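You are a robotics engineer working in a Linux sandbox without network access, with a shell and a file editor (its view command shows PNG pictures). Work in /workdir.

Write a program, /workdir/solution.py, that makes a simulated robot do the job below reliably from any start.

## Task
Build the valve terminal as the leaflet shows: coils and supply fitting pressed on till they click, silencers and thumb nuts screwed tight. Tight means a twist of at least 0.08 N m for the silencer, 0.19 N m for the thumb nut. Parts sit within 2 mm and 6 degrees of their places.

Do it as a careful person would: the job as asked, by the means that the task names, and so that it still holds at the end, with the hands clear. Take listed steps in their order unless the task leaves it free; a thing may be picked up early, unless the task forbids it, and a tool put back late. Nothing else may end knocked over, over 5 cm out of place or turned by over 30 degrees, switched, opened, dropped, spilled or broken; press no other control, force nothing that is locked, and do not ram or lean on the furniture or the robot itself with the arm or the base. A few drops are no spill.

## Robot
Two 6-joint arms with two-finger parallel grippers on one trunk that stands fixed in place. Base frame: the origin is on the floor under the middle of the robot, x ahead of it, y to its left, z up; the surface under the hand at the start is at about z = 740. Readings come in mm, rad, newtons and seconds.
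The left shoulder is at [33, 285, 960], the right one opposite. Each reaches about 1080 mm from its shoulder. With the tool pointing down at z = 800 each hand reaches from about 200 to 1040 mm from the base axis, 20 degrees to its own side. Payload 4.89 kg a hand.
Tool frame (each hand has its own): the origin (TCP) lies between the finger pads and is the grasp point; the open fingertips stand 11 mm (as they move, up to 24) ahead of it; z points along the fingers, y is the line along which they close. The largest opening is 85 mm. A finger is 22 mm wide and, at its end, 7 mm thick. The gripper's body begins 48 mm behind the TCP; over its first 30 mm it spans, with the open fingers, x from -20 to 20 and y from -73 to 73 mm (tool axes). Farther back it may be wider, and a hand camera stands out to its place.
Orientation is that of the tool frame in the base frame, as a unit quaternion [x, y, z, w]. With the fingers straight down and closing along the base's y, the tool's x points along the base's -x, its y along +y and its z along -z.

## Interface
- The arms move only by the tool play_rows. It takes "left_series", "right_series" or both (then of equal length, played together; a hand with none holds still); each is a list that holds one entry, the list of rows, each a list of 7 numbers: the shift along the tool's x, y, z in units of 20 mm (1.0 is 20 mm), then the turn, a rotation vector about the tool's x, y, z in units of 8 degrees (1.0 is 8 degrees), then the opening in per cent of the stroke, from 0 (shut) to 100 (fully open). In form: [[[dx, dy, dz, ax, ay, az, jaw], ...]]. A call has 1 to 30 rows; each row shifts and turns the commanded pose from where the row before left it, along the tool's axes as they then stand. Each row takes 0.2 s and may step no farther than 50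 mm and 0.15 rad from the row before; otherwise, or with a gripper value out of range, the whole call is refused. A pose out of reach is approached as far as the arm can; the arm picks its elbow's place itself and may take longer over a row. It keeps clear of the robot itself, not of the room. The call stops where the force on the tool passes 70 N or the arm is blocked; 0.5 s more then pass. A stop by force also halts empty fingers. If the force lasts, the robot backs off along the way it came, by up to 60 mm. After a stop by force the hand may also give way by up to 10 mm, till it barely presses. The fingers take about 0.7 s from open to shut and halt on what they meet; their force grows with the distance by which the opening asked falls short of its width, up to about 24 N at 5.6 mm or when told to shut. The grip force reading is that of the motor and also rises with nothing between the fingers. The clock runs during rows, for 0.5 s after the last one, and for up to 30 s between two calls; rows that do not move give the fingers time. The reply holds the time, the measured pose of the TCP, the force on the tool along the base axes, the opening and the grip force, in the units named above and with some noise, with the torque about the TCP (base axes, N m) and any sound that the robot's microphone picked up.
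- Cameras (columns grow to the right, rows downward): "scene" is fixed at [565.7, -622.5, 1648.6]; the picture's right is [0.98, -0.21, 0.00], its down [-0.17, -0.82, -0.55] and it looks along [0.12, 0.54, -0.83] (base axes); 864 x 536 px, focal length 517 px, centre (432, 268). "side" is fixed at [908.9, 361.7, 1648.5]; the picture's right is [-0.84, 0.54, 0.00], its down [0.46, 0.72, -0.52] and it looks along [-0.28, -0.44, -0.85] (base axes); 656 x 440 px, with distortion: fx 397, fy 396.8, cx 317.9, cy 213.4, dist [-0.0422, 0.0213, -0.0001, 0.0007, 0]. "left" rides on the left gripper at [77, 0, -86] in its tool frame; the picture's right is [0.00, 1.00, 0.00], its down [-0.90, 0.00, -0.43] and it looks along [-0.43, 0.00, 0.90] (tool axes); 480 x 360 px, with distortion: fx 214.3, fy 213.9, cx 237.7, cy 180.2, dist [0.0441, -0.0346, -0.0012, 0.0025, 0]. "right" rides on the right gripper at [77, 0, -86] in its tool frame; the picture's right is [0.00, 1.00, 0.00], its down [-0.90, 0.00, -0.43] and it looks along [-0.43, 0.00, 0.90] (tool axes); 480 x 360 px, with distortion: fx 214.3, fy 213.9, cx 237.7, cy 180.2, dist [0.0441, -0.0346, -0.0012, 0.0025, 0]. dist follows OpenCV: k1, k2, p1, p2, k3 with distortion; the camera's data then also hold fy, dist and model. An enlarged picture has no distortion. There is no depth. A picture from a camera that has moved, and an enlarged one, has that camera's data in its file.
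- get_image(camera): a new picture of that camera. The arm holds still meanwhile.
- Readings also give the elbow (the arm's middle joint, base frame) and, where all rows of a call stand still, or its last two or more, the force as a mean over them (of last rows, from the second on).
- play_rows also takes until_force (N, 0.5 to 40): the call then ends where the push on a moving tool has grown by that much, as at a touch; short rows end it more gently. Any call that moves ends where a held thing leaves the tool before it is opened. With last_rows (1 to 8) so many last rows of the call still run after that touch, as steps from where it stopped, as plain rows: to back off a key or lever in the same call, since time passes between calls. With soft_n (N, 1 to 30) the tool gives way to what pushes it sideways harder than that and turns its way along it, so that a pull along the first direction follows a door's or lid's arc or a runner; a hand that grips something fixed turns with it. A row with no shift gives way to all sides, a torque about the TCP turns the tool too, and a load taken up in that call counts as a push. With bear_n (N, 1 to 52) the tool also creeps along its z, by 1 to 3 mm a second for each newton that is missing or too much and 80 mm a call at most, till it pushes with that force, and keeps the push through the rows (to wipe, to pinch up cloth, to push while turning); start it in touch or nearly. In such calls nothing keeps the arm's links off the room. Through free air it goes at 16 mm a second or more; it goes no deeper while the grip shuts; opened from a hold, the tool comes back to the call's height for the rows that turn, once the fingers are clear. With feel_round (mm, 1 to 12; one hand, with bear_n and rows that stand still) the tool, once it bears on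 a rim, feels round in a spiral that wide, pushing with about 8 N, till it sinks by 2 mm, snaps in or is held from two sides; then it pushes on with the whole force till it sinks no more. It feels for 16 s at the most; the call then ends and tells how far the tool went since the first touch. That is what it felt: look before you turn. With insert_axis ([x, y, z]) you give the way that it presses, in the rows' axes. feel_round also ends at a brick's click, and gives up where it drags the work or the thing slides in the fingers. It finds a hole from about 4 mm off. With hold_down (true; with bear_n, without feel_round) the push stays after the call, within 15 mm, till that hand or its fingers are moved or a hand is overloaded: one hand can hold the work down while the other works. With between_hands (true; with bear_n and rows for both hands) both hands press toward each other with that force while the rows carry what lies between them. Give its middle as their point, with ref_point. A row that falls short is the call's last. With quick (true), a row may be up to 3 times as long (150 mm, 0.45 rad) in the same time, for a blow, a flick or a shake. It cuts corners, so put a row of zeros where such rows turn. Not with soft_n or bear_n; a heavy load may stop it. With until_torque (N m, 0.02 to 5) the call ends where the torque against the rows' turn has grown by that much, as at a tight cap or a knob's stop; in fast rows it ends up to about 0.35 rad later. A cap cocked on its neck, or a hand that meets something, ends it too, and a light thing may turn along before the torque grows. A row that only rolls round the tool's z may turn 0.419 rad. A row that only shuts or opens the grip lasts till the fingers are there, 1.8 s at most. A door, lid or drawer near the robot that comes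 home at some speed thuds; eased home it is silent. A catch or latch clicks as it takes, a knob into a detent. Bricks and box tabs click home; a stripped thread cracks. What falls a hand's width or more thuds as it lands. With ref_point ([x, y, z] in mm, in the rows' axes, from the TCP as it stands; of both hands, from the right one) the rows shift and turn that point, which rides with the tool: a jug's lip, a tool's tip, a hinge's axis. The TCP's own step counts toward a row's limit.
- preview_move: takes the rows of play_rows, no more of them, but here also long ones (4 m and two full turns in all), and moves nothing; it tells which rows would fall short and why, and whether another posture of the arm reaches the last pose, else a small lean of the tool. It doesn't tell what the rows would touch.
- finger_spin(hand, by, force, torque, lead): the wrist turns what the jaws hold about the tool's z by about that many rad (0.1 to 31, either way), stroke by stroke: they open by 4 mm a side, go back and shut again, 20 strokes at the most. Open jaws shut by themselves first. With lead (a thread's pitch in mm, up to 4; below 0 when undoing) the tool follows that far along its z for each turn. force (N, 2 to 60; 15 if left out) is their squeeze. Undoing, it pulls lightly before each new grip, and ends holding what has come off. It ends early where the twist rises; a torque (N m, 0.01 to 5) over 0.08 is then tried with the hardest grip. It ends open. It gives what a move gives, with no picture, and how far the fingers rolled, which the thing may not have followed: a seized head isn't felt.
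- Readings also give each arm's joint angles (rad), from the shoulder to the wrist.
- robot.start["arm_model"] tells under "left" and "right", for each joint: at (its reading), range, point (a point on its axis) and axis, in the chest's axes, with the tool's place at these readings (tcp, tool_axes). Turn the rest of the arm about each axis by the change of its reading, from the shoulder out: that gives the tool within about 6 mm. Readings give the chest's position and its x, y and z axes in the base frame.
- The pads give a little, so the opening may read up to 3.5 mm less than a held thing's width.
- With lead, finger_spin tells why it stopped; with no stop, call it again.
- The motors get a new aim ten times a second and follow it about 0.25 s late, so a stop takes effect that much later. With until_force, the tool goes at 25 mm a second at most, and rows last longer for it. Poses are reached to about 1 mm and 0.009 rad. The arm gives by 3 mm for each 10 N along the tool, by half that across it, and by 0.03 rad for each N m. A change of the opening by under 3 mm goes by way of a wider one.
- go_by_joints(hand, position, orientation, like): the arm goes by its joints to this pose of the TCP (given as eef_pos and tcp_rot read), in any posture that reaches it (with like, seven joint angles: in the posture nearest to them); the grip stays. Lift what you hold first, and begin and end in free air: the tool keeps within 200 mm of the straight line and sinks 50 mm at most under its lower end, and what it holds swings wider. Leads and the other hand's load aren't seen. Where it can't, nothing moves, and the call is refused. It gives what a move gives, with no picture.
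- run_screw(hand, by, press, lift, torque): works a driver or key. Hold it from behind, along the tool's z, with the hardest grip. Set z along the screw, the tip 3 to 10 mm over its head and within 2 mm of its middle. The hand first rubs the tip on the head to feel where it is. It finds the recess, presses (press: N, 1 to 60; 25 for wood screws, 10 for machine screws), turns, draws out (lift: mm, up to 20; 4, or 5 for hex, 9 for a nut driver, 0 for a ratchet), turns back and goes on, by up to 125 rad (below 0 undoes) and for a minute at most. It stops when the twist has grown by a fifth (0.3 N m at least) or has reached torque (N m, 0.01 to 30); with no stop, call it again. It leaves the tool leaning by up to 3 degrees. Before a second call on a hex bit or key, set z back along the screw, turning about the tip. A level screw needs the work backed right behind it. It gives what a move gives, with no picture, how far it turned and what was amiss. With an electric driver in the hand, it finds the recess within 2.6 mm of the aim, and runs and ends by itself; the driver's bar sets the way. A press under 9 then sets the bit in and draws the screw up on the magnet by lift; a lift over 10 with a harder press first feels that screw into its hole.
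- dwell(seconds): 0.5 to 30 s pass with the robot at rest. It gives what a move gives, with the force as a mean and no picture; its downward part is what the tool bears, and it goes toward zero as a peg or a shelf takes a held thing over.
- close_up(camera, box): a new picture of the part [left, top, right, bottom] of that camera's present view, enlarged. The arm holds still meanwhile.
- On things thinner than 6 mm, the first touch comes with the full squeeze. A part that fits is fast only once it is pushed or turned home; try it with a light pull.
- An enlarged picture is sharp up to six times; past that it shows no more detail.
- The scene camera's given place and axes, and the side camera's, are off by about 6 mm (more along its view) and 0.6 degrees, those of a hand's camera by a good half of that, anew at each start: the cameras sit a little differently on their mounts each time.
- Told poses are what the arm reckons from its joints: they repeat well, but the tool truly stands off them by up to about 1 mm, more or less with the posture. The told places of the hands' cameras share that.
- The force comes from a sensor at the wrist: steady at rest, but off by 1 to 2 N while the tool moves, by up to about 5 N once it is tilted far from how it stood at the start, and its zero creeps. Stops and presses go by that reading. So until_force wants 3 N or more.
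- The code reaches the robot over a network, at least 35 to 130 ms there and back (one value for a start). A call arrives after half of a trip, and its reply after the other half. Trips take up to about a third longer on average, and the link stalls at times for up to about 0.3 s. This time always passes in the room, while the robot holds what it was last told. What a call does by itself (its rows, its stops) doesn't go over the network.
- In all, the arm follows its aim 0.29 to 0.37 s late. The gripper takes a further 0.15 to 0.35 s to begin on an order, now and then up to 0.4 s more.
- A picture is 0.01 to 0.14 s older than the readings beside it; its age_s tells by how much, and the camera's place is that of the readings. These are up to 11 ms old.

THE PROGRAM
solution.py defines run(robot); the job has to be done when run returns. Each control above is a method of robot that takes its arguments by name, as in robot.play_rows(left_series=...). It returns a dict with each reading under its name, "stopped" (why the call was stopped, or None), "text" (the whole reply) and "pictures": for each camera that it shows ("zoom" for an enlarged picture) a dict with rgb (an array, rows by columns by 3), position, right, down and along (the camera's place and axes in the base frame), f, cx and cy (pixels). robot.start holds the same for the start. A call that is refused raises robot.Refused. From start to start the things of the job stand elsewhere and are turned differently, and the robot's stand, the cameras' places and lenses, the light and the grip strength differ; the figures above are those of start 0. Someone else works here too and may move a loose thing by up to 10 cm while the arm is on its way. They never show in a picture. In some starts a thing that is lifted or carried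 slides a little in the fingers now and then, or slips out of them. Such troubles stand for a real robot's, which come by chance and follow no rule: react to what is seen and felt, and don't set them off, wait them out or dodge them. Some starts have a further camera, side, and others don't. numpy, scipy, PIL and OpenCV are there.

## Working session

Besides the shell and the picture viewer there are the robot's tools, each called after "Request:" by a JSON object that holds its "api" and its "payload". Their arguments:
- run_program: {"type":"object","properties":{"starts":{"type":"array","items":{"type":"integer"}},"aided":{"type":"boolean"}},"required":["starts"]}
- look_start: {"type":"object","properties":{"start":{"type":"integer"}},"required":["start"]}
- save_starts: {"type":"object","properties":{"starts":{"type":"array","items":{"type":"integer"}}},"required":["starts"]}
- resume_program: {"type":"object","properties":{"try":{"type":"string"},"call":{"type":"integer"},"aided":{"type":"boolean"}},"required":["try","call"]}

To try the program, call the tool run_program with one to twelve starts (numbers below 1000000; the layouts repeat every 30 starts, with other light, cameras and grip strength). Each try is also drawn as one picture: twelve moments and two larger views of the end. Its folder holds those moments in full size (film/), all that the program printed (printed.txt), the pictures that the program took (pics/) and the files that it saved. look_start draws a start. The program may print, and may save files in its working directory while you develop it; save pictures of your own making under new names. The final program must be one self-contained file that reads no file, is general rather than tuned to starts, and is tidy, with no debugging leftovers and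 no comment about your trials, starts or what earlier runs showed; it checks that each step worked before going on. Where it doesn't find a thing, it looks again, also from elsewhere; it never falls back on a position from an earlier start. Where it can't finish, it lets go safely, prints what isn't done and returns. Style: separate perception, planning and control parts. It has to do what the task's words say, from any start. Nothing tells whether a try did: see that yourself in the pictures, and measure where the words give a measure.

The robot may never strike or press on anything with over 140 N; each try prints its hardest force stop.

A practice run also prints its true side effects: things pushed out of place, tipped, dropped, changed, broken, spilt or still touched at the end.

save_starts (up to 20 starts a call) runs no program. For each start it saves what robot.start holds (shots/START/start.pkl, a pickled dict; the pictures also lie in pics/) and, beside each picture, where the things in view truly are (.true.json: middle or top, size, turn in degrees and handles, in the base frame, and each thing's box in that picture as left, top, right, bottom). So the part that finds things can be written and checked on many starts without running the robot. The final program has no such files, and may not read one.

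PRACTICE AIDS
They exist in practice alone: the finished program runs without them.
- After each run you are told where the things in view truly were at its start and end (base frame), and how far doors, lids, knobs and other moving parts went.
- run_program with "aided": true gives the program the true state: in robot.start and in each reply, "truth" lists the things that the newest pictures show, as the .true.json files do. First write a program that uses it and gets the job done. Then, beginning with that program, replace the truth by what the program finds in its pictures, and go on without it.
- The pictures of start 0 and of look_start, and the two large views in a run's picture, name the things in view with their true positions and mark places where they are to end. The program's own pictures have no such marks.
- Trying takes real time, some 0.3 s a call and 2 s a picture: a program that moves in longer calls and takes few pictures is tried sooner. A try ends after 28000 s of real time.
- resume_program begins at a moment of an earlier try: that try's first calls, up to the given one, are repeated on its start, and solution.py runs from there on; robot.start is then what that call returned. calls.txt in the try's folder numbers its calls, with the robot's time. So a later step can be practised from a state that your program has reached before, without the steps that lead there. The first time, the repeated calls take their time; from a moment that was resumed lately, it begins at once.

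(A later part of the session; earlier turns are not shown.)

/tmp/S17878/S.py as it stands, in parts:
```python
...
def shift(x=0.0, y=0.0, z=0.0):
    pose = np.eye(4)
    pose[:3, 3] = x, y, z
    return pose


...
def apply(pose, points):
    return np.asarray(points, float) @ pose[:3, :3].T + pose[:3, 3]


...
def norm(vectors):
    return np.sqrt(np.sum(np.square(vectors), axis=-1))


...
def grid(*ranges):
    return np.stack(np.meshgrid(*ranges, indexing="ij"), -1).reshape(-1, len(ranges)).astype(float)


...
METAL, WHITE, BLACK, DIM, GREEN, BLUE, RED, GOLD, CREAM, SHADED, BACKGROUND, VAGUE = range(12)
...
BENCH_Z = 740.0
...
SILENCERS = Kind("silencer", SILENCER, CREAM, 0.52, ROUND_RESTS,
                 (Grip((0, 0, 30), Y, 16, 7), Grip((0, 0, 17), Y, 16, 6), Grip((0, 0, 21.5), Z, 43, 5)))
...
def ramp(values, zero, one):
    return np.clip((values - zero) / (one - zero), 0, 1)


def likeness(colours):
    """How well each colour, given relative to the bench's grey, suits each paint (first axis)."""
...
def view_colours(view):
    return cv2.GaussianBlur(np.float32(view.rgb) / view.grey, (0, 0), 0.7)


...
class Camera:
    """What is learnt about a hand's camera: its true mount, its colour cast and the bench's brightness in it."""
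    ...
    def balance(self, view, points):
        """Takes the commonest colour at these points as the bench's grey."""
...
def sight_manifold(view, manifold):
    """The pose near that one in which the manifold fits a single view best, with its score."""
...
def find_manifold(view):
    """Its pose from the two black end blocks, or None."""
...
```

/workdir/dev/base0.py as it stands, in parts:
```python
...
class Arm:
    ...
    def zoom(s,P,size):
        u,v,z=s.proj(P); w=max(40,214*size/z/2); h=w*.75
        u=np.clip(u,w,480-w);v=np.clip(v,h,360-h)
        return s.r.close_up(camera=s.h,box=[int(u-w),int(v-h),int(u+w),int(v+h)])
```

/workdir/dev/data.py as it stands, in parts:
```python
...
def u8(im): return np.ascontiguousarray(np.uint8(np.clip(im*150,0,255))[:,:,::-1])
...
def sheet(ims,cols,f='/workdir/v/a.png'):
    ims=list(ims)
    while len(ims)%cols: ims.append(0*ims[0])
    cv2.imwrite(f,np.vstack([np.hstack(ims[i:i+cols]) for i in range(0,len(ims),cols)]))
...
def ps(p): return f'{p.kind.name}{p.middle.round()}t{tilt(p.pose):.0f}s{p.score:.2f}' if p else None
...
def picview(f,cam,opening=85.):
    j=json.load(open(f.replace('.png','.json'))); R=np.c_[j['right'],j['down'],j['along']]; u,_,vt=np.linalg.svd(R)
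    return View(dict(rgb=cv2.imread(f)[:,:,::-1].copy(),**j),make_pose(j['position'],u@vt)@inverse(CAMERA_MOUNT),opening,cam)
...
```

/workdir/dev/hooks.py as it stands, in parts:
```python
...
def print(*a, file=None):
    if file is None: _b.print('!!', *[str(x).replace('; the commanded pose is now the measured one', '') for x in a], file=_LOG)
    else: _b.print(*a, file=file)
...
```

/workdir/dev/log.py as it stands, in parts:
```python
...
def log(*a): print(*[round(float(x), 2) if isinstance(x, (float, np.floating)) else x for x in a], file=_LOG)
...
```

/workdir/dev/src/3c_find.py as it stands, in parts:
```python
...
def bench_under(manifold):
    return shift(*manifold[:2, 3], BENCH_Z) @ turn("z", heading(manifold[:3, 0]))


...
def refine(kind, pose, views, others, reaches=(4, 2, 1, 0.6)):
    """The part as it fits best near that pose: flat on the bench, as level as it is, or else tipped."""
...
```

View /workdir/v/a.png

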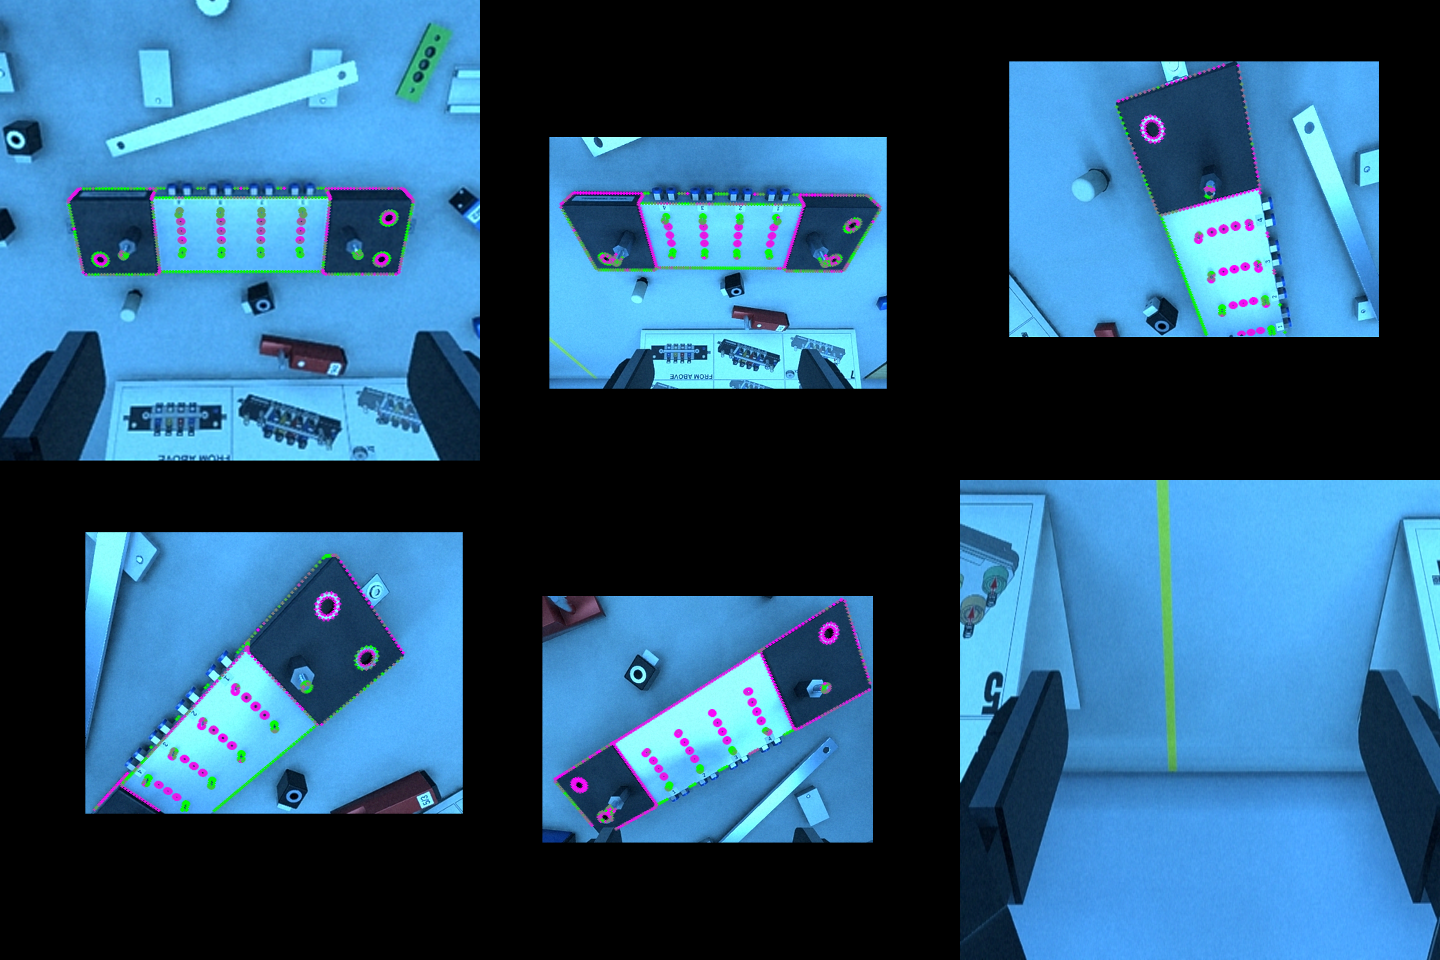

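```bash
cd /workdir/dev; sed -n '1,/^def match_edges/p' src/3a_fit.py; head -12 src/2a_body.py; ls ../shots | wc -l; python - <<'E'
import glob,cv2,numpy as np
R={}
for d in glob.glob('/workdir/runs/*_start*')+glob.glob('/workdir/shots/*'):
    s=int(d.split('start')[-1].split('/')[-1])
    r=[]
    for c in ('scene','left','right'):
        f=glob.glob(d+f'/pics/000_{c}.png')+glob.glob(d+f'/*{c}.png')
        if not f: break
        im=cv2.imread(f[0])[:,:,::-1].reshape(-1,3); r.append(np.median(im,0))
    if len(r)==3: R[s]=r
print(len(R))
rows=sorted(R.items(),key=lambda kv:-max(abs(np.log(c/c.mean())).max() for c in kv[1][1:]))
for s,r in rows[:14]: print(s,*r)
print('dark'); 
for s,r in sorted(R.items(),key=lambda kv:min(c.mean() for c in kv[1][1:]))[:5]: print(s,*r)
print('bright'); 
for s,r in sorted(R.items(),key=lambda kv:-max(c.mean() for c in kv[1][1:]))[:5]: print(s,*r)
E
```

```text
# ======================================================================
# PERCEPTION
# ======================================================================

Matches = namedtuple("Matches", "points normals pixels strength weight scale")

CAMERA_MOUNT = make_pose((77, 0, -86), (turn("y", -25.46) @ turn("z", 90))[:3, :3])

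# How far a fit may move a pose: along x, y, z in mm and about them in rad.
FLAT = (30, 30, 0.05, 0.0005, 0.0005, 1)
FREE = (30, 30, 8, 0.3, 0.3, 1)


def ramp(values, zero, one):
    return np.clip((values - zero) / (one - zero), 0, 1)


def likeness(colours):
    """How well each colour, given relative to the bench's grey, suits each paint (first axis)."""
    r, g, b = np.moveaxis(colours, -1, 0)
    light = (r + g + b) / 3
    scale = light + 0.15
    green = ramp((g - np.maximum(r, b)) / scale, 0.04, 0.13)
    blue = ramp((b - r) / scale, 0.22, 0.42) * ramp((b - g) / scale, 0.03, 0.12)
    red = ramp((r - g) / scale, 0.2, 0.4) * ramp((g - b) / (np.abs(r - b) + 0.02), 0.42, 0.25)
    gold = ramp((g - b) / scale, 0.2, 0.36) * ramp((r - g) / scale, 0.0, 0.08)
    warm = (r - b) / scale
    cream = (ramp(warm, 0.02, 0.06) * ramp(warm, 0.42, 0.3) * ramp((g - b) / scale, 0.015, 0.045) *
             ramp(light, 0.15, 0.3))
    plain = ramp((np.maximum(np.maximum(r, g), b) - np.minimum(np.minimum(r, g), b)) / scale, 0.45, 0.25)
    metal, white = plain * ramp(light, 0.2, 0.45), plain * ramp(light, 0.45, 0.7)
    black, dim, shaded = plain * ramp(light, 0.68, 0.48), ramp(light, 1.5, 0.6), plain * ramp(light, 0.1, 0.25)
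    return np.stack([metal, white, black, dim, green, blue, red, gold, cream, shaded, np.ones_like(r)])


def agreement(like, behind, ahead):
    """How well an edge's sides suit their paints; like(paints, side) is the likeness on side -1 or 1."""
    result = 1.0
    for own, other, side in ((behind, ahead, -1), (ahead, behind, 1)):
        marked = ((own == BACKGROUND) & ~np.isin(other, (METAL, WHITE, DIM, SHADED)))[:, None]
        value = like(np.where(marked[:, 0], other, own), side)
        result = result * np.where(marked, 1 - 0.7 * value, 0.1 + 0.9 * value)
    return result


def first_hits(eye, rays, things, shrink=0.0):
    """For each ray from the eye: the distance to the first of the things, and its paint there."""
    depth, paint = np.full(len(rays), np.inf), np.full(len(rays), BACKGROUND)
    for body, pose in things:
        toward = apply(pose, body.middle) - eye
        near = toward @ toward - (rays @ toward) ** 2 < body.radius ** 2
        if near.any():
            hit, hit_paint, _ = body.cast(apply(inverse(pose), eye), rays[near] @ pose[:3, :3], shrink)
            paint[near] = np.where(hit < depth[near], hit_paint, paint[near])
            depth[near] = np.minimum(hit, depth[near])
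    return depth, paint


class View:
    """A picture without distortion from a hand's camera."""

    def __init__(self, picture, tool, opening, camera):
        self.rgb, self.f = picture["rgb"], picture["f"]
        self.centre = np.array([picture["cx"], picture["cy"]]) - 0.5
        self.size = np.array(self.rgb.shape[1::-1])
        self.tool, self.opening, self.camera = tool, opening, camera

    @property
    def pose(self):
        return self.tool @ self.camera.mount

    @property
    def eye(self):
        return self.pose[:3, 3]

    @cached_property
    def grey(self):
        """The colour that the bench has in this picture."""
        light = (self.rgb[::4, ::4] / self.camera.tint).min(2)
        lit = light[(light > 0.6 * self.camera.level) & (light < 1.3 * self.camera.level)]
        level = np.median(lit) if lit.size > 0.05 * light.size else self.camera.level
        return np.float32(self.camera.tint * level)

    @property
    def colours(self):
        return view_colours(self)

    def from_the_hand(self):
        """The same picture, with the tool's frame in place of the base frame."""
        view = copy.copy(self)
        view.tool = np.eye(4)
        return view

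    def project(self, points):
        local = apply(inverse(self.pose), points)
        return local[..., :2] / np.maximum(local[..., 2:], 1) * self.f + self.centre

    def at_height(self, pixels, z):
        """The points at height z that the pixels show."""
        flat = (np.atleast_2d(pixels) - self.centre) / self.f
        rays = np.c_[flat, np.ones(len(flat))] @ self.pose[:3, :3].T
        return self.eye + rays * ((z - self.eye[2]) / np.minimum(rays[:, 2:], -0.05))

    def shows(self, points, others=(), border=3):
        """Which points lie in the picture, hidden neither by the fingers nor by the other things."""
        pixels = self.project(points)
        seen = ((pixels > border) & (pixels < self.size - 1 - border)).all(1)
        rays, things = points[seen] - self.eye, [Placed(fingers(round(self.opening, 1)), self.tool), *others]
        seen[seen] = first_hits(self.eye, unit(rays), things, -0.5)[0] > norm(rays) - 2.5
        return seen


@lru_cache(maxsize=48)
def view_colours(view):
    return cv2.GaussianBlur(np.float32(view.rgb) / view.grey, (0, 0), 0.7)


def edge_strength(contrast):
    return contrast ** 2 / (contrast ** 2 + 0.045 ** 2)


def match_edges(view, outline, pose, reach):
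# ======================================================================
# SHAPES
# ======================================================================

# A SHADED solid may look just like the bench. A VAGUE one hides things and takes up room,
# but its edges aren't looked for.
METAL, WHITE, BLACK, DIM, GREEN, BLUE, RED, GOLD, CREAM, SHADED, BACKGROUND, VAGUE = range(12)

Solid = namedtuple("Solid", "low high round paint")
Outline = namedtuple("Outline", "points sideways behind ahead")
Placed = namedtuple("Placed", "body pose")

32
163
237 [120. 121. 114.] [136. 133. 121.] [ 64. 144. 204.]
48 [115. 111.  94.] [135. 117.  88.] [136. 138. 132.]
221 [123. 116. 113.] [145. 127.  99.] [132. 133. 125.]
228 [142. 150. 146.] [164. 146. 114.] [139. 143. 139.]
205 [108. 109. 102.] [154. 138. 109.] [141. 156. 157.]
5 [144. 146. 143.] [142. 125. 100.] [112. 119. 114.]
190 [144. 151. 151.] [172. 148. 122.] [165. 162. 157.]
25 [132. 142. 142.] [157. 139. 113.] [162. 168. 166.]
258 [117. 123. 113.] [156. 138. 113.] [136. 136. 135.]
218 [102. 110. 102.] [111.  97.  80.] [135. 139. 131.]
187 [135. 142. 138.] [157. 139. 115.] [147. 155. 155.]
4 [128. 129. 129.] [143. 129. 106.] [131. 140. 142.]
240 [103. 106.  96.] [151. 144. 115.] [130. 132. 119.]
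52 [117. 116. 111.] [179. 156. 131.] [136. 138. 135.]
dark
194 [117. 124. 114.] [87. 93. 87.] [124. 135. 133.]
109 [138. 150. 155.] [86. 95. 96.] [134. 141. 138.]
83 [111. 116. 111.] [ 88. 103.  90.] [121. 133. 126.]
89 [145. 133. 113.] [99. 98. 84.] [119. 119. 105.]
199 [131. 129. 128.] [149. 147. 128.] [90. 96. 96.]
bright
124 [164. 170. 156.] [186. 181. 150.] [220. 221. 203.]
183 [140. 144. 138.] [145. 141. 126.] [187. 196. 197.]
23 [158. 158. 157.] [153. 155. 136.] [187. 195. 191.]
64 [170. 176. 167.] [196. 192. 164.] [178. 189. 187.]
24 [154. 153. 149.] [194. 192. 167.] [171. 170. 167.]
```

```bash
cd /workdir/dev; python - <<'E'
import cv2,numpy as np
fs=['038_start237/pics/000_right.png','038_start237/pics/000_left.png','038_start237/pics/000_scene.png','037_start221/pics/000_left.png','034_start228/pics/000_left.png','034_start207/pics/000_right.png']
ims=[cv2.resize(cv2.imread('/workdir/runs/'+f),(480,360)) for f in fs]
cv2.imwrite('/workdir/v/a.png',np.vstack([np.hstack(ims[i:i+3]) for i in range(0,len(ims),3)]))
im=cv2.imread('/workdir/runs/038_start237/pics/015_zoom.png')[:,:,::-1]
print(im.shape)
px=cv2.blur(im,(5,5)).reshape(-1,3).astype(float)
for lo in range(0,256,20):
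    k=(px[:,1]>=lo)&(px[:,1]<lo+20)
    if k.sum()>20: print(lo,k.sum(),np.median(px[k],0))
print()
im=cv2.imread('/workdir/runs/034_start207/pics/015_zoom.png')[:,:,::-1]
px=cv2.blur(im,(5,5)).reshape(-1,3).astype(float)
for lo in range(0,256,20):
    k=(px[:,1]>=lo)&(px[:,1]<lo+20)
    if k.sum()>20: print(lo,k.sum(),np.median(px[k],0))
E
```

```text
(358, 480, 3)
0 169 [ 3. 17. 34.]
20 3454 [36. 34. 51.]
40 14198 [22. 55. 87.]
60 11792 [26. 63. 96.]
80 4325 [ 38.  90. 133.]
100 4950 [ 49. 110. 160.]
120 11912 [ 61. 133. 192.]
140 38089 [ 70. 151. 216.]
160 47598 [ 81. 170. 243.]
180 13846 [ 88. 184. 254.]
200 6792 [101. 207. 254.]
220 4125 [114. 229. 254.]
240 10590 [137. 254. 254.]

0 350 [16. 15. 14.]
20 5881 [39. 29. 26.]
40 23064 [50. 48. 45.]
60 5418 [71. 70. 65.]
80 7448 [92. 91. 85.]
100 33497 [114. 113. 104.]
120 37576 [131. 129. 119.]
140 34813 [150. 148. 136.]
160 8029 [172. 169. 162.]
180 4470 [193.  189.  180.5]
200 3933 [213. 209. 199.]
220 4793 [236. 232. 223.]
240 2568 [244. 243. 239.]
```

View /workdir/v/a.png

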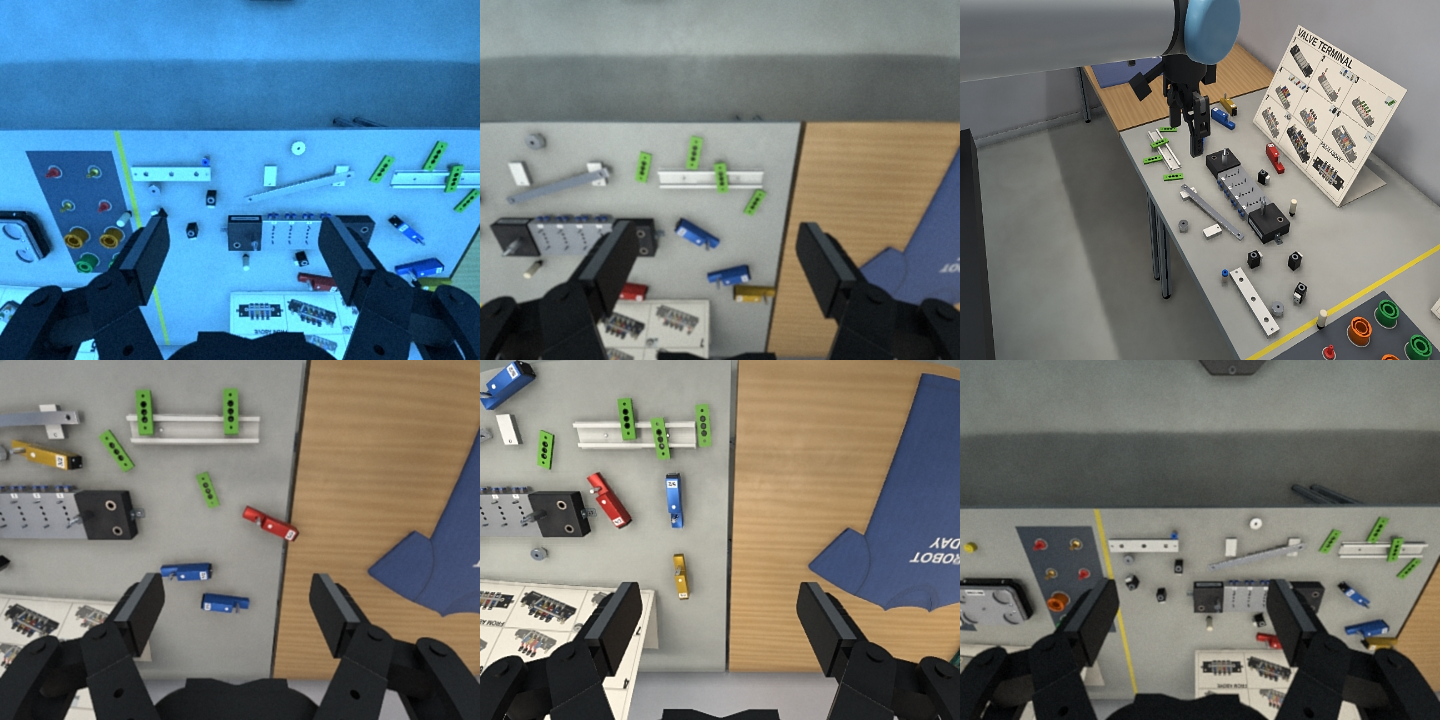

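Request:
{"api": "save_starts", "payload": {"starts": [1000,1001,1002,1003,1004,1005,1006,1007,1008,1009,1010,1011,1012,1013,1014,1015,1016,1017,1018,1019]}}

```text
shots/1000: start.pkl, pics/000_scene.true.json, pics/000_right.true.json, pics/000_left.true.json, pics/000_side.true.json
shots/1001: start.pkl, pics/000_scene.true.json, pics/000_right.true.json, pics/000_left.true.json, pics/000_side.true.json
shots/1002: start.pkl, pics/000_scene.true.json, pics/000_right.true.json, pics/000_left.true.json, pics/000_side.true.json
shots/1003: start.pkl, pics/000_scene.true.json, pics/000_right.true.json, pics/000_left.true.json, pics/000_side.true.json
shots/1004: start.pkl, pics/000_scene.true.json, pics/000_right.true.json, pics/000_left.true.json, pics/000_side.true.json
shots/1005: start.pkl, pics/000_scene.true.json, pics/000_right.true.json, pics/000_left.true.json, pics/000_side.true.json
shots/1006: start.pkl, pics/000_scene.true.json, pics/000_right.true.json, pics/000_left.true.json, pics/000_side.true.json
shots/1007: start.pkl, pics/000_scene.true.json, pics/000_right.true.json, pics/000_left.true.json, pics/000_side.true.json
shots/1008: start.pkl, pics/000_scene.true.json, pics/000_right.true.json, pics/000_left.true.json, pics/000_side.true.json
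shots/1009: start.pkl, pics/000_scene.true.json, pics/000_right.true.json, pics/000_left.true.json, pics/000_side.true.json
shots/1010: start.pkl, pics/000_scene.true.json, pics/000_right.true.json, pics/000_left.true.json, pics/000_side.true.json
shots/1011: start.pkl, pics/000_scene.true.json, pics/000_right.true.json, pics/000_left.true.json, pics/000_side.true.json
shots/1012: start.pkl, pics/000_scene.true.json, pics/000_right.true.json, pics/000_left.true.json, pics/000_side.true.json
shots/1013: start.pkl, pics/000_scene.true.json, pics/000_right.true.json, pics/000_left.true.json, pics/000_side.true.json
shots/1014: start.pkl, pics/000_scene.true.json, pics/000_right.true.json, pics/000_left.true.json, pics/000_side.true.json
shots/1015: start.pkl, pics/000_scene.true.json, pics/000_right.true.json, pics/000_left.true.json, pics/000_side.true.json
shots/1016: start.pkl, pics/000_scene.true.json, pics/000_right.true.json, pics/000_left.true.json, pics/000_side.true.json
shots/1017: start.pkl, pics/000_scene.true.json, pics/000_right.true.json, pics/000_left.true.json, pics/000_side.true.json
shots/1018: start.pkl, pics/000_scene.true.json, pics/000_right.true.json, pics/000_left.true.json, pics/000_side.true.json
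shots/1019: start.pkl, pics/000_scene.true.json, pics/000_right.true.json, pics/000_left.true.json, pics/000_side.true.json
```

```bash
ls /workdir/shots/1000 /workdir/shots/1000/pics; du -sh /workdir/shots/1000; df -h /workdir | tail -1
```

```text
/workdir/shots/1000:
pics
start.pkl

/workdir/shots/1000/pics:
000_left.json
000_left.png
000_left.true.json
000_right.json
000_right.png
000_right.true.json
000_scene.json
000_scene.png
000_scene.true.json
000_side.json
000_side.png
000_side.true.json
4.8M	/workdir/shots/1000
/dev/vda        252G   15G   67G  19% /
```

Request:
{"api": "save_starts", "payload": {"starts": [1020,1021,1022,1023,1024,1025,1026,1027,1028,1029,1030,1031,1032,1033,1034,1035,1036,1037,1038,1039]}}

```text
shots/1020: start.pkl, pics/000_scene.true.json, pics/000_right.true.json, pics/000_left.true.json, pics/000_side.true.json
shots/1021: start.pkl, pics/000_scene.true.json, pics/000_right.true.json, pics/000_left.true.json, pics/000_side.true.json
shots/1022: start.pkl, pics/000_scene.true.json, pics/000_right.true.json, pics/000_left.true.json, pics/000_side.true.json
shots/1023: start.pkl, pics/000_scene.true.json, pics/000_right.true.json, pics/000_left.true.json, pics/000_side.true.json
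shots/1024: start.pkl, pics/000_scene.true.json, pics/000_right.true.json, pics/000_left.true.json, pics/000_side.true.json
shots/1025: start.pkl, pics/000_scene.true.json, pics/000_right.true.json, pics/000_left.true.json, pics/000_side.true.json
shots/1026: start.pkl, pics/000_scene.true.json, pics/000_right.true.json, pics/000_left.true.json, pics/000_side.true.json
shots/1027: start.pkl, pics/000_scene.true.json, pics/000_right.true.json, pics/000_left.true.json, pics/000_side.true.json
shots/1028: start.pkl, pics/000_scene.true.json, pics/000_right.true.json, pics/000_left.true.json, pics/000_side.true.json
shots/1029: start.pkl, pics/000_scene.true.json, pics/000_right.true.json, pics/000_left.true.json, pics/000_side.true.json
shots/1030: start.pkl, pics/000_scene.true.json, pics/000_right.true.json, pics/000_left.true.json, pics/000_side.true.json
shots/1031: start.pkl, pics/000_scene.true.json, pics/000_right.true.json, pics/000_left.true.json, pics/000_side.true.json
shots/1032: start.pkl, pics/000_scene.true.json, pics/000_right.true.json, pics/000_left.true.json, pics/000_side.true.json
shots/1033: start.pkl, pics/000_scene.true.json, pics/000_right.true.json, pics/000_left.true.json, pics/000_side.true.json
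shots/1034: start.pkl, pics/000_scene.true.json, pics/000_right.true.json, pics/000_left.true.json, pics/000_side.true.json
shots/1035: start.pkl, pics/000_scene.true.json, pics/000_right.true.json, pics/000_left.true.json, pics/000_side.true.json
shots/1036: start.pkl, pics/000_scene.true.json, pics/000_right.true.json, pics/000_left.true.json, pics/000_side.true.json
shots/1037: start.pkl, pics/000_scene.true.json, pics/000_right.true.json, pics/000_left.true.json, pics/000_side.true.json
shots/1038: start.pkl, pics/000_scene.true.json, pics/000_right.true.json, pics/000_left.true.json, pics/000_side.true.json
shots/1039: start.pkl, pics/000_scene.true.json, pics/000_right.true.json, pics/000_left.true.json, pics/000_side.true.json
```

Request:
{"api": "save_starts", "payload": {"starts": [1040,1041,1042,1043,1044,1045,1046,1047,1048,1049,1050,1051,1052,1053,1054,1055,1056,1057,1058,1059]}}

```text
shots/1040: start.pkl, pics/000_scene.true.json, pics/000_right.true.json, pics/000_left.true.json, pics/000_side.true.json
shots/1041: start.pkl, pics/000_scene.true.json, pics/000_right.true.json, pics/000_left.true.json, pics/000_side.true.json
shots/1042: start.pkl, pics/000_scene.true.json, pics/000_right.true.json, pics/000_left.true.json, pics/000_side.true.json
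shots/1043: start.pkl, pics/000_scene.true.json, pics/000_right.true.json, pics/000_left.true.json, pics/000_side.true.json
shots/1044: start.pkl, pics/000_scene.true.json, pics/000_right.true.json, pics/000_left.true.json, pics/000_side.true.json
shots/1045: start.pkl, pics/000_scene.true.json, pics/000_right.true.json, pics/000_left.true.json, pics/000_side.true.json
shots/1046: start.pkl, pics/000_scene.true.json, pics/000_right.true.json, pics/000_left.true.json, pics/000_side.true.json
shots/1047: start.pkl, pics/000_scene.true.json, pics/000_right.true.json, pics/000_left.true.json, pics/000_side.true.json
shots/1048: start.pkl, pics/000_scene.true.json, pics/000_right.true.json, pics/000_left.true.json, pics/000_side.true.json
shots/1049: start.pkl, pics/000_scene.true.json, pics/000_right.true.json, pics/000_left.true.json, pics/000_side.true.json
shots/1050: start.pkl, pics/000_scene.true.json, pics/000_right.true.json, pics/000_left.true.json, pics/000_side.true.json
shots/1051: start.pkl, pics/000_scene.true.json, pics/000_right.true.json, pics/000_left.true.json, pics/000_side.true.json
shots/1052: start.pkl, pics/000_scene.true.json, pics/000_right.true.json, pics/000_left.true.json, pics/000_side.true.json
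shots/1053: start.pkl, pics/000_scene.true.json, pics/000_right.true.json, pics/000_left.true.json, pics/000_side.true.json
shots/1054: start.pkl, pics/000_scene.true.json, pics/000_right.true.json, pics/000_left.true.json, pics/000_side.true.json
shots/1055: start.pkl, pics/000_scene.true.json, pics/000_right.true.json, pics/000_left.true.json, pics/000_side.true.json
shots/1056: start.pkl, pics/000_scene.true.json, pics/000_right.true.json, pics/000_left.true.json, pics/000_side.true.json
shots/1057: start.pkl, pics/000_scene.true.json, pics/000_right.true.json, pics/000_left.true.json, pics/000_side.true.json
shots/1058: start.pkl, pics/000_scene.true.json, pics/000_right.true.json, pics/000_left.true.json, pics/000_side.true.json
shots/1059: start.pkl, pics/000_scene.true.json, pics/000_right.true.json, pics/000_left.true.json, pics/000_side.true.json
```

Request:
{"api": "save_starts", "payload": {"starts": [1060,1061,1062,1063,1064,1065,1066,1067,1068,1069,1070,1071,1072,1073,1074,1075,1076,1077,1078,1079]}}

```text
shots/1060: start.pkl, pics/000_scene.true.json, pics/000_right.true.json, pics/000_left.true.json, pics/000_side.true.json
shots/1061: start.pkl, pics/000_scene.true.json, pics/000_right.true.json, pics/000_left.true.json, pics/000_side.true.json
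shots/1062: start.pkl, pics/000_scene.true.json, pics/000_right.true.json, pics/000_left.true.json, pics/000_side.true.json
shots/1063: start.pkl, pics/000_scene.true.json, pics/000_right.true.json, pics/000_left.true.json, pics/000_side.true.json
shots/1064: start.pkl, pics/000_scene.true.json, pics/000_right.true.json, pics/000_left.true.json, pics/000_side.true.json
shots/1065: start.pkl, pics/000_scene.true.json, pics/000_right.true.json, pics/000_left.true.json, pics/000_side.true.json
shots/1066: start.pkl, pics/000_scene.true.json, pics/000_right.true.json, pics/000_left.true.json, pics/000_side.true.json
shots/1067: start.pkl, pics/000_scene.true.json, pics/000_right.true.json, pics/000_left.true.json, pics/000_side.true.json
shots/1068: start.pkl, pics/000_scene.true.json, pics/000_right.true.json, pics/000_left.true.json, pics/000_side.true.json
shots/1069: start.pkl, pics/000_scene.true.json, pics/000_right.true.json, pics/000_left.true.json, pics/000_side.true.json
shots/1070: start.pkl, pics/000_scene.true.json, pics/000_right.true.json, pics/000_left.true.json, pics/000_side.true.json
shots/1071: start.pkl, pics/000_scene.true.json, pics/000_right.true.json, pics/000_left.true.json, pics/000_side.true.json
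shots/1072: start.pkl, pics/000_scene.true.json, pics/000_right.true.json, pics/000_left.true.json, pics/000_side.true.json
shots/1073: start.pkl, pics/000_scene.true.json, pics/000_right.true.json, pics/000_left.true.json, pics/000_side.true.json
shots/1074: start.pkl, pics/000_scene.true.json, pics/000_right.true.json, pics/000_left.true.json, pics/000_side.true.json
shots/1075: start.pkl, pics/000_scene.true.json, pics/000_right.true.json, pics/000_left.true.json, pics/000_side.true.json
shots/1076: start.pkl, pics/000_scene.true.json, pics/000_right.true.json, pics/000_left.true.json, pics/000_side.true.json
shots/1077: start.pkl, pics/000_scene.true.json, pics/000_right.true.json, pics/000_left.true.json, pics/000_side.true.json
shots/1078: start.pkl, pics/000_scene.true.json, pics/000_right.true.json, pics/000_left.true.json, pics/000_side.true.json
shots/1079: start.pkl, pics/000_scene.true.json, pics/000_right.true.json, pics/000_left.true.json, pics/000_side.true.json
```

Request:
{"api": "save_starts", "payload": {"starts": [1080,1081,1082,1083,1084,1085,1086,1087,1088,1089,1090,1091,1092,1093,1094,1095,1096,1097,1098,1099]}}

```text
shots/1080: start.pkl, pics/000_scene.true.json, pics/000_right.true.json, pics/000_left.true.json, pics/000_side.true.json
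shots/1081: start.pkl, pics/000_scene.true.json, pics/000_right.true.json, pics/000_left.true.json, pics/000_side.true.json
shots/1082: start.pkl, pics/000_scene.true.json, pics/000_right.true.json, pics/000_left.true.json, pics/000_side.true.json
shots/1083: start.pkl, pics/000_scene.true.json, pics/000_right.true.json, pics/000_left.true.json, pics/000_side.true.json
shots/1084: start.pkl, pics/000_scene.true.json, pics/000_right.true.json, pics/000_left.true.json, pics/000_side.true.json
shots/1085: start.pkl, pics/000_scene.true.json, pics/000_right.true.json, pics/000_left.true.json, pics/000_side.true.json
shots/1086: start.pkl, pics/000_scene.true.json, pics/000_right.true.json, pics/000_left.true.json, pics/000_side.true.json
shots/1087: start.pkl, pics/000_scene.true.json, pics/000_right.true.json, pics/000_left.true.json, pics/000_side.true.json
shots/1088: start.pkl, pics/000_scene.true.json, pics/000_right.true.json, pics/000_left.true.json, pics/000_side.true.json
shots/1089: start.pkl, pics/000_scene.true.json, pics/000_right.true.json, pics/000_left.true.json, pics/000_side.true.json
shots/1090: start.pkl, pics/000_scene.true.json, pics/000_right.true.json, pics/000_left.true.json, pics/000_side.true.json
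shots/1091: start.pkl, pics/000_scene.true.json, pics/000_right.true.json, pics/000_left.true.json, pics/000_side.true.json
shots/1092: start.pkl, pics/000_scene.true.json, pics/000_right.true.json, pics/000_left.true.json, pics/000_side.true.json
shots/1093: start.pkl, pics/000_scene.true.json, pics/000_right.true.json, pics/000_left.true.json, pics/000_side.true.json
shots/1094: start.pkl, pics/000_scene.true.json, pics/000_right.true.json, pics/000_left.true.json, pics/000_side.true.json
shots/1095: start.pkl, pics/000_scene.true.json, pics/000_right.true.json, pics/000_left.true.json, pics/000_side.true.json
shots/1096: start.pkl, pics/000_scene.true.json, pics/000_right.true.json, pics/000_left.true.json, pics/000_side.true.json
shots/1097: start.pkl, pics/000_scene.true.json, pics/000_right.true.json, pics/000_left.true.json, pics/000_side.true.json
shots/1098: start.pkl, pics/000_scene.true.json, pics/000_right.true.json, pics/000_left.true.json, pics/000_side.true.json
shots/1099: start.pkl, pics/000_scene.true.json, pics/000_right.true.json, pics/000_left.true.json, pics/000_side.true.json
```

```bash
cd /workdir/dev; cat > cams.py <<'E'
import glob,cv2,numpy as np
R={}
for d in glob.glob('/workdir/runs/*_start*')+glob.glob('/workdir/shots/*'):
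    s=int(d.split('start')[-1].split('/')[-1])
    for c in ('scene','left','right','side'):
        f=glob.glob(d+f'/pics/000_{c}.png')
        if not f or (s,c) in R: continue
        im=cv2.imread(f[0])[:,:,::-1]; b=cv2.blur(im,(5,5)).reshape(-1,3).astype(float)+1
        b=b[b.mean(1)>np.percentile(b.mean(1),40)]
        ch=np.log(b[:,[0,2]]/b[:,1:2])
        # greyest big cluster: ignore wood when a cooler cluster exists
        H,xe,ye=np.histogram2d(*ch.T,bins=100,range=[[-1.5,1.5]]*2); H=cv2.GaussianBlur(H,(0,0),1)
        i,j=np.unravel_index(H.argmax(),H.shape); m=np.array([xe[i],ye[j]])+.015
        k=np.linalg.norm(ch-m,axis=1)<.05
        g=np.float32(im).mean(2); noise=np.median(np.abs(g-cv2.blur(g,(3,3))))*1.5
        lap=np.percentile(np.abs(cv2.Laplacian(cv2.GaussianBlur(g,(0,0),.7),-1)),99.5)/np.percentile(np.abs(cv2.Laplacian(cv2.GaussianBlur(g,(0,0),2.5),-1)),99.5)
        R[s,c]=(np.median(b[k],0),m,(im.max(2)>=250).mean(),noise,lap)
print(len(R))
def show(t,key,n=8):
    print(t)
    for k,r in sorted(R.items(),key=lambda kv:key(kv[1]))[:n]: print('  ',*k,r[0].round(),r[1].round(2),'clip %.2f noise %.1f sharp %.1f'%r[2:])
show('cool',lambda r:r[1][0]-r[1][1]); show('green',lambda r:r[1].sum(),4); show('magenta',lambda r:-r[1].sum(),4)
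show('warm',lambda r:-(r[1][0]-r[1][1]),6)
show('clip',lambda r:-r[2]); show('dark',lambda r:r[0].mean(),5); show('noise',lambda r:-r[3],5); show('blur',lambda r:r[4],5)
E
python cams.py
```

```text
1052
cool
   237 right [ 72. 159. 231.] [-0.8   0.37] clip 0.28 noise 2.2 sharp 6.8
   1072 left [158. 185. 211.] [-0.17  0.13] clip 0.02 noise 2.1 sharp 6.2
   27 side [148. 171. 198.] [-0.14  0.13] clip 0.01 noise 1.2 sharp 8.9
   1036 right [167. 198. 216.] [-0.17  0.08] clip 0.03 noise 0.7 sharp 6.3
   110 side [147. 167. 186.] [-0.14  0.1 ] clip 0.00 noise 1.2 sharp 8.8
   168 side [139. 149. 174.] [-0.08  0.16] clip 0.00 noise 1.8 sharp 8.6
   18 scene [137. 156. 170.] [-0.14  0.08] clip 0.00 noise 1.4 sharp 9.3
   64 side [153. 178. 188.] [-0.17  0.05] clip 0.02 noise 1.2 sharp 7.3
green
   237 right [ 72. 159. 231.] [-0.8   0.37] clip 0.28 noise 2.2 sharp 6.8
   83 left [104. 123. 124.] [-0.17  0.02] clip 0.00 noise 1.9 sharp 5.2
   156 scene [179. 186. 175.] [-0.05 -0.08] clip 0.02 noise 2.2 sharp 10.8
   83 right [153. 166. 160.] [-0.08 -0.05] clip 0.00 noise 1.3 sharp 7.6
magenta
   168 side [139. 149. 174.] [-0.08  0.16] clip 0.00 noise 1.8 sharp 8.6
   62 side [170. 168. 176.] [0.02 0.05] clip 0.00 noise 1.7 sharp 7.9
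   43 scene [139. 144. 158.] [-0.02  0.08] clip 0.00 noise 1.4 sharp 12.7
   236 side [143. 142. 151.] [0.02 0.05] clip 0.00 noise 0.8 sharp 7.9
warm
   89 scene [178. 160. 135.] [ 0.1  -0.17] clip 0.01 noise 1.2 sharp 13.7
   1075 right [212. 194. 172.] [ 0.08 -0.14] clip 0.09 noise 1.3 sharp 7.6
   119 scene [183. 165. 150.] [ 0.1  -0.11] clip 0.03 noise 2.2 sharp 11.5
   218 left [131. 119. 108.] [ 0.1  -0.11] clip 0.00 noise 1.5 sharp 7.1
   216 side [182. 171. 154.] [ 0.08 -0.11] clip 0.00 noise 1.3 sharp 9.4
   12 scene [198. 183. 168.] [ 0.08 -0.11] clip 0.06 noise 1.5 sharp 8.9
clip
   116 scene [211. 246. 255.] [-0.14  0.05] clip 0.45 noise 1.6 sharp 10.9
   237 right [ 72. 159. 231.] [-0.8   0.37] clip 0.28 noise 2.2 sharp 6.8
   124 right [242. 240. 222.] [ 0.02 -0.08] clip 0.22 noise 1.5 sharp 4.7
   186 scene [238. 221. 206.] [ 0.08 -0.08] clip 0.19 noise 0.9 sharp 9.7
   24 left [231. 227. 218.] [ 0.02 -0.05] clip 0.17 noise 2.2 sharp 6.9
   1011 left [232. 233. 224.] [-0.02 -0.05] clip 0.15 noise 0.7 sharp 4.9
   64 left [222. 222. 210.] [-0.02 -0.05] clip 0.14 noise 1.6 sharp 5.6
   134 scene [205. 208. 209.] [-0.02  0.02] clip 0.12 noise 0.8 sharp 10.0
dark
   1037 left [104. 113. 120.] [-0.08  0.05] clip 0.00 noise 1.0 sharp 7.2
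   1083 right [109. 115. 114.] [-0.05 -0.02] clip 0.00 noise 1.6 sharp 6.2
   207 scene [115. 118. 112.] [-0.02 -0.05] clip 0.00 noise 0.8 sharp 9.5
   83 left [104. 123. 124.] [-0.17  0.02] clip 0.00 noise 1.9 sharp 5.2
   1068 right [121. 119. 111.] [ 0.02 -0.08] clip 0.00 noise 0.8 sharp 7.7
noise
   1030 scene [202. 200. 186.] [ 0.02 -0.08] clip 0.09 noise 2.4 sharp 12.7
   1071 side [179. 184. 186.] [-0.02  0.02] clip 0.02 noise 2.4 sharp 9.5
   0 side [158. 162. 156.] [-0.02 -0.05] clip 0.00 noise 2.4 sharp 9.5
   1095 scene [171. 173. 171.] [-0.02 -0.02] clip 0.01 noise 2.4 sharp 12.4
   1070 side [183. 193. 205.] [-0.05  0.05] clip 0.03 noise 2.4 sharp 9.4
blur
   1022 left [161. 170. 172.] [-0.05  0.02] clip 0.00 noise 1.5 sharp 3.8
   27 right [134. 144. 155.] [-0.08  0.08] clip 0.00 noise 0.7 sharp 3.8
   1028 left [145. 150. 153.] [-0.05  0.02] clip 0.00 noise 1.1 sharp 3.9
   1009 left [164. 180. 179.] [-0.08 -0.02] clip 0.01 noise 0.7 sharp 3.9
   1059 right [136. 140. 137.] [-0.05 -0.02] clip 0.00 noise 0.8 sharp 4.0
```

```bash
cd /workdir/dev; export OMP_NUM_THREADS=1 OPENBLAS_NUM_THREADS=1; sed -n '/^def recognise_tumbled/,$p' src/3c_find.py | sed -n '24,75p'; cat > t.py <<'E'
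from data import *
fs=sorted(glob.glob('/workdir/runs/038_start237/pics/*zoom.png'))
cam=Camera(); V=[picview(f,cam) for f in fs]
bench=grid(np.arange(580,920,10),np.arange(-280,281,10),[BENCH_Z]); cam.balance(V[0],bench)
M=find_manifold(V[0])
cam.balance(V[2],apply(bench_under(M),grid(range(-200,140,10),range(-280,281,10),[0])))
def v0(view): return cv2.GaussianBlur(np.float32(view.rgb)/view.grey,(0,0),.7)
def v1(view):
    rgb=np.float32(view.rgb); c=rgb/view.grey; c+=ramp(rgb,235,250)*(c.max(2,keepdims=True)-c); return cv2.GaussianBlur(c,(0,0),.7)
def v2(view):
    rgb=np.float32(view.rgb); c=rgb/view.grey; r,g,b=np.moveaxis(c,-1,0)
    g=g+ramp(rgb[...,1],235,250)*np.maximum(np.maximum(r,b)-g,0)
    e=np.dstack([g+.7*(g-b),g,g+.7*(g-r)]); e=np.minimum(e,c.max(2,keepdims=True))
    c+=ramp(rgb,235,250)*np.maximum(e-c,0); return cv2.GaussianBlur(c,(0,0),.7)
ims=[]
for fn in (v0,v1,v2):
    S.view_colours=lru_cache(48)(fn)
    print(fn.__name__,[round(sight_manifold(V[i],M)[1],2) for i in (3,4,5,6)], [ps(refine(SILENCERS,shift(909,-121,740),[V[i]],[],(8,6,4,2,1,.6))) for i in (0,3,4,9)])
    for i in (0,4):
        c=S.view_colours(V[i]); ims.append(cv2.resize(u8(c),(400,300))); ims.append(cv2.resize(np.uint8(255*likeness(cv2.blur(c,(3,3)))[[CREAM,BLUE,BLACK]]).transpose(1,2,0),(400,300)))
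sheet(ims,4)
E
python t.py
```

```text
            points = points[apply(inverse(view.pose), points)[:, 2] > 20]
            if len(points) > 2:
                cv2.fillConvexPoly(mask, cv2.convexHull(np.int32(np.round(view.project(points)))), 1)
    return cv2.dilate(mask, disc(2)) > 0


def pixels_per_mm(view):
    return view.f / norm(view.at_height(view.size / 2, BENCH_Z)[0] - view.eye)


def spots_in(view, mask, smallest, things=()):
    """The middles of the mask's patches, each with a point a little above the bench or the things."""
    scale, spots = pixels_per_mm(view), []
    depth = cv2.distanceTransform(np.pad(mask, 1), cv2.DIST_L2, 3)[1:-1, 1:-1].copy() / np.float32(scale)
    while depth.max() > smallest:
        _, size, _, pixel = cv2.minMaxLoc(depth)
        cv2.circle(depth, pixel, round(24 * scale), 0, -1)
        ray = unit(view.at_height(pixel, BENCH_Z) - view.eye)
        surface = max(BENCH_Z, view.eye[2] + ray[0, 2] * first_hits(view.eye, ray, things)[0][0])
        point = view.at_height(pixel, surface + 10)
        if view.shows(point)[0]:
            spots.append(Spot(size, view, np.array(pixel, float), point[0]))
    return spots


def bench_spots(view, things):
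    """Spots amid edges that belong to none of the things."""
    scale = pixels_per_mm(view)
    contrast, _ = gradients(cv2.GaussianBlur(view.colours, (0, 0), 0.5 * scale))
    edges = (contrast * max(1, scale / 1.5) > 0.05) & ~silhouette(view, things)
    return spots_in(view, cv2.morphologyEx(np.uint8(edges), cv2.MORPH_CLOSE, disc(9 * scale)), 3)


def miscoloured_spots(view, things):
    """Spots where the things don't show the paint that they have there."""
    rows, columns = np.mgrid[:view.size[1]:2, :view.size[0]:2]
    rays = unit(view.at_height(np.c_[columns.ravel(), rows.ravel()], BENCH_Z) - view.eye)
    paint = np.reshape([first_hits(view.eye, some, things)[1] for some in np.split(rays, len(rows))], rows.shape)
    odd = (likeness(view.colours)[paint % VAGUE, rows, columns] < 0.3) & (paint != VAGUE)
    odd = cv2.morphologyEx(np.uint8(odd), cv2.MORPH_OPEN, np.ones((2, 2)))
    odd = cv2.resize(cv2.morphologyEx(odd, cv2.MORPH_CLOSE, disc(2)), tuple(view.size), interpolation=cv2.INTER_NEAREST)
    return spots_in(view, odd, 2.2, things)


def worthwhile(spots, bench):
    """Those of the spots that lie in the work area, the largest first."""
    return sorted((spot for spot in spots if WORK_AREA.distance(apply(inverse(bench), [spot.point]))[0] < 0),
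                  key=lambda spot: -spot.size)


def clashes(part, things, eye):
    """Whether the sighting lies inside the bench or the things, or is one of them seen at a wrong distance."""
v0 [0.46, 0.33, 0.42, 0.25] ['silencer[ 907. -118.  761.]t0s0.76', 'silencer[ 908. -117.  761.]t0s0.30', 'silencer[ 904. -120.  761.]t0s0.71', 'silencer[ 905. -118.  761.]t0s0.61']
v1 [0.47, 0.57, 0.51, 0.44] ['silencer[ 906. -118.  761.]t0s0.36', 'silencer[ 915. -122.  761.]t0s0.12', 'silencer[ 904. -120.  761.]t0s0.34', 'silencer[ 905. -118.  761.]t0s0.30']
v2 [0.47, 0.57, 0.51, 0.44] ['silencer[ 907. -118.  761.]t0s0.75', 'silencer[ 916. -122.  761.]t0s0.07', 'silencer[ 904. -120.  761.]t0s0.68', 'silencer[ 905. -118.  761.]t0s0.66']
```

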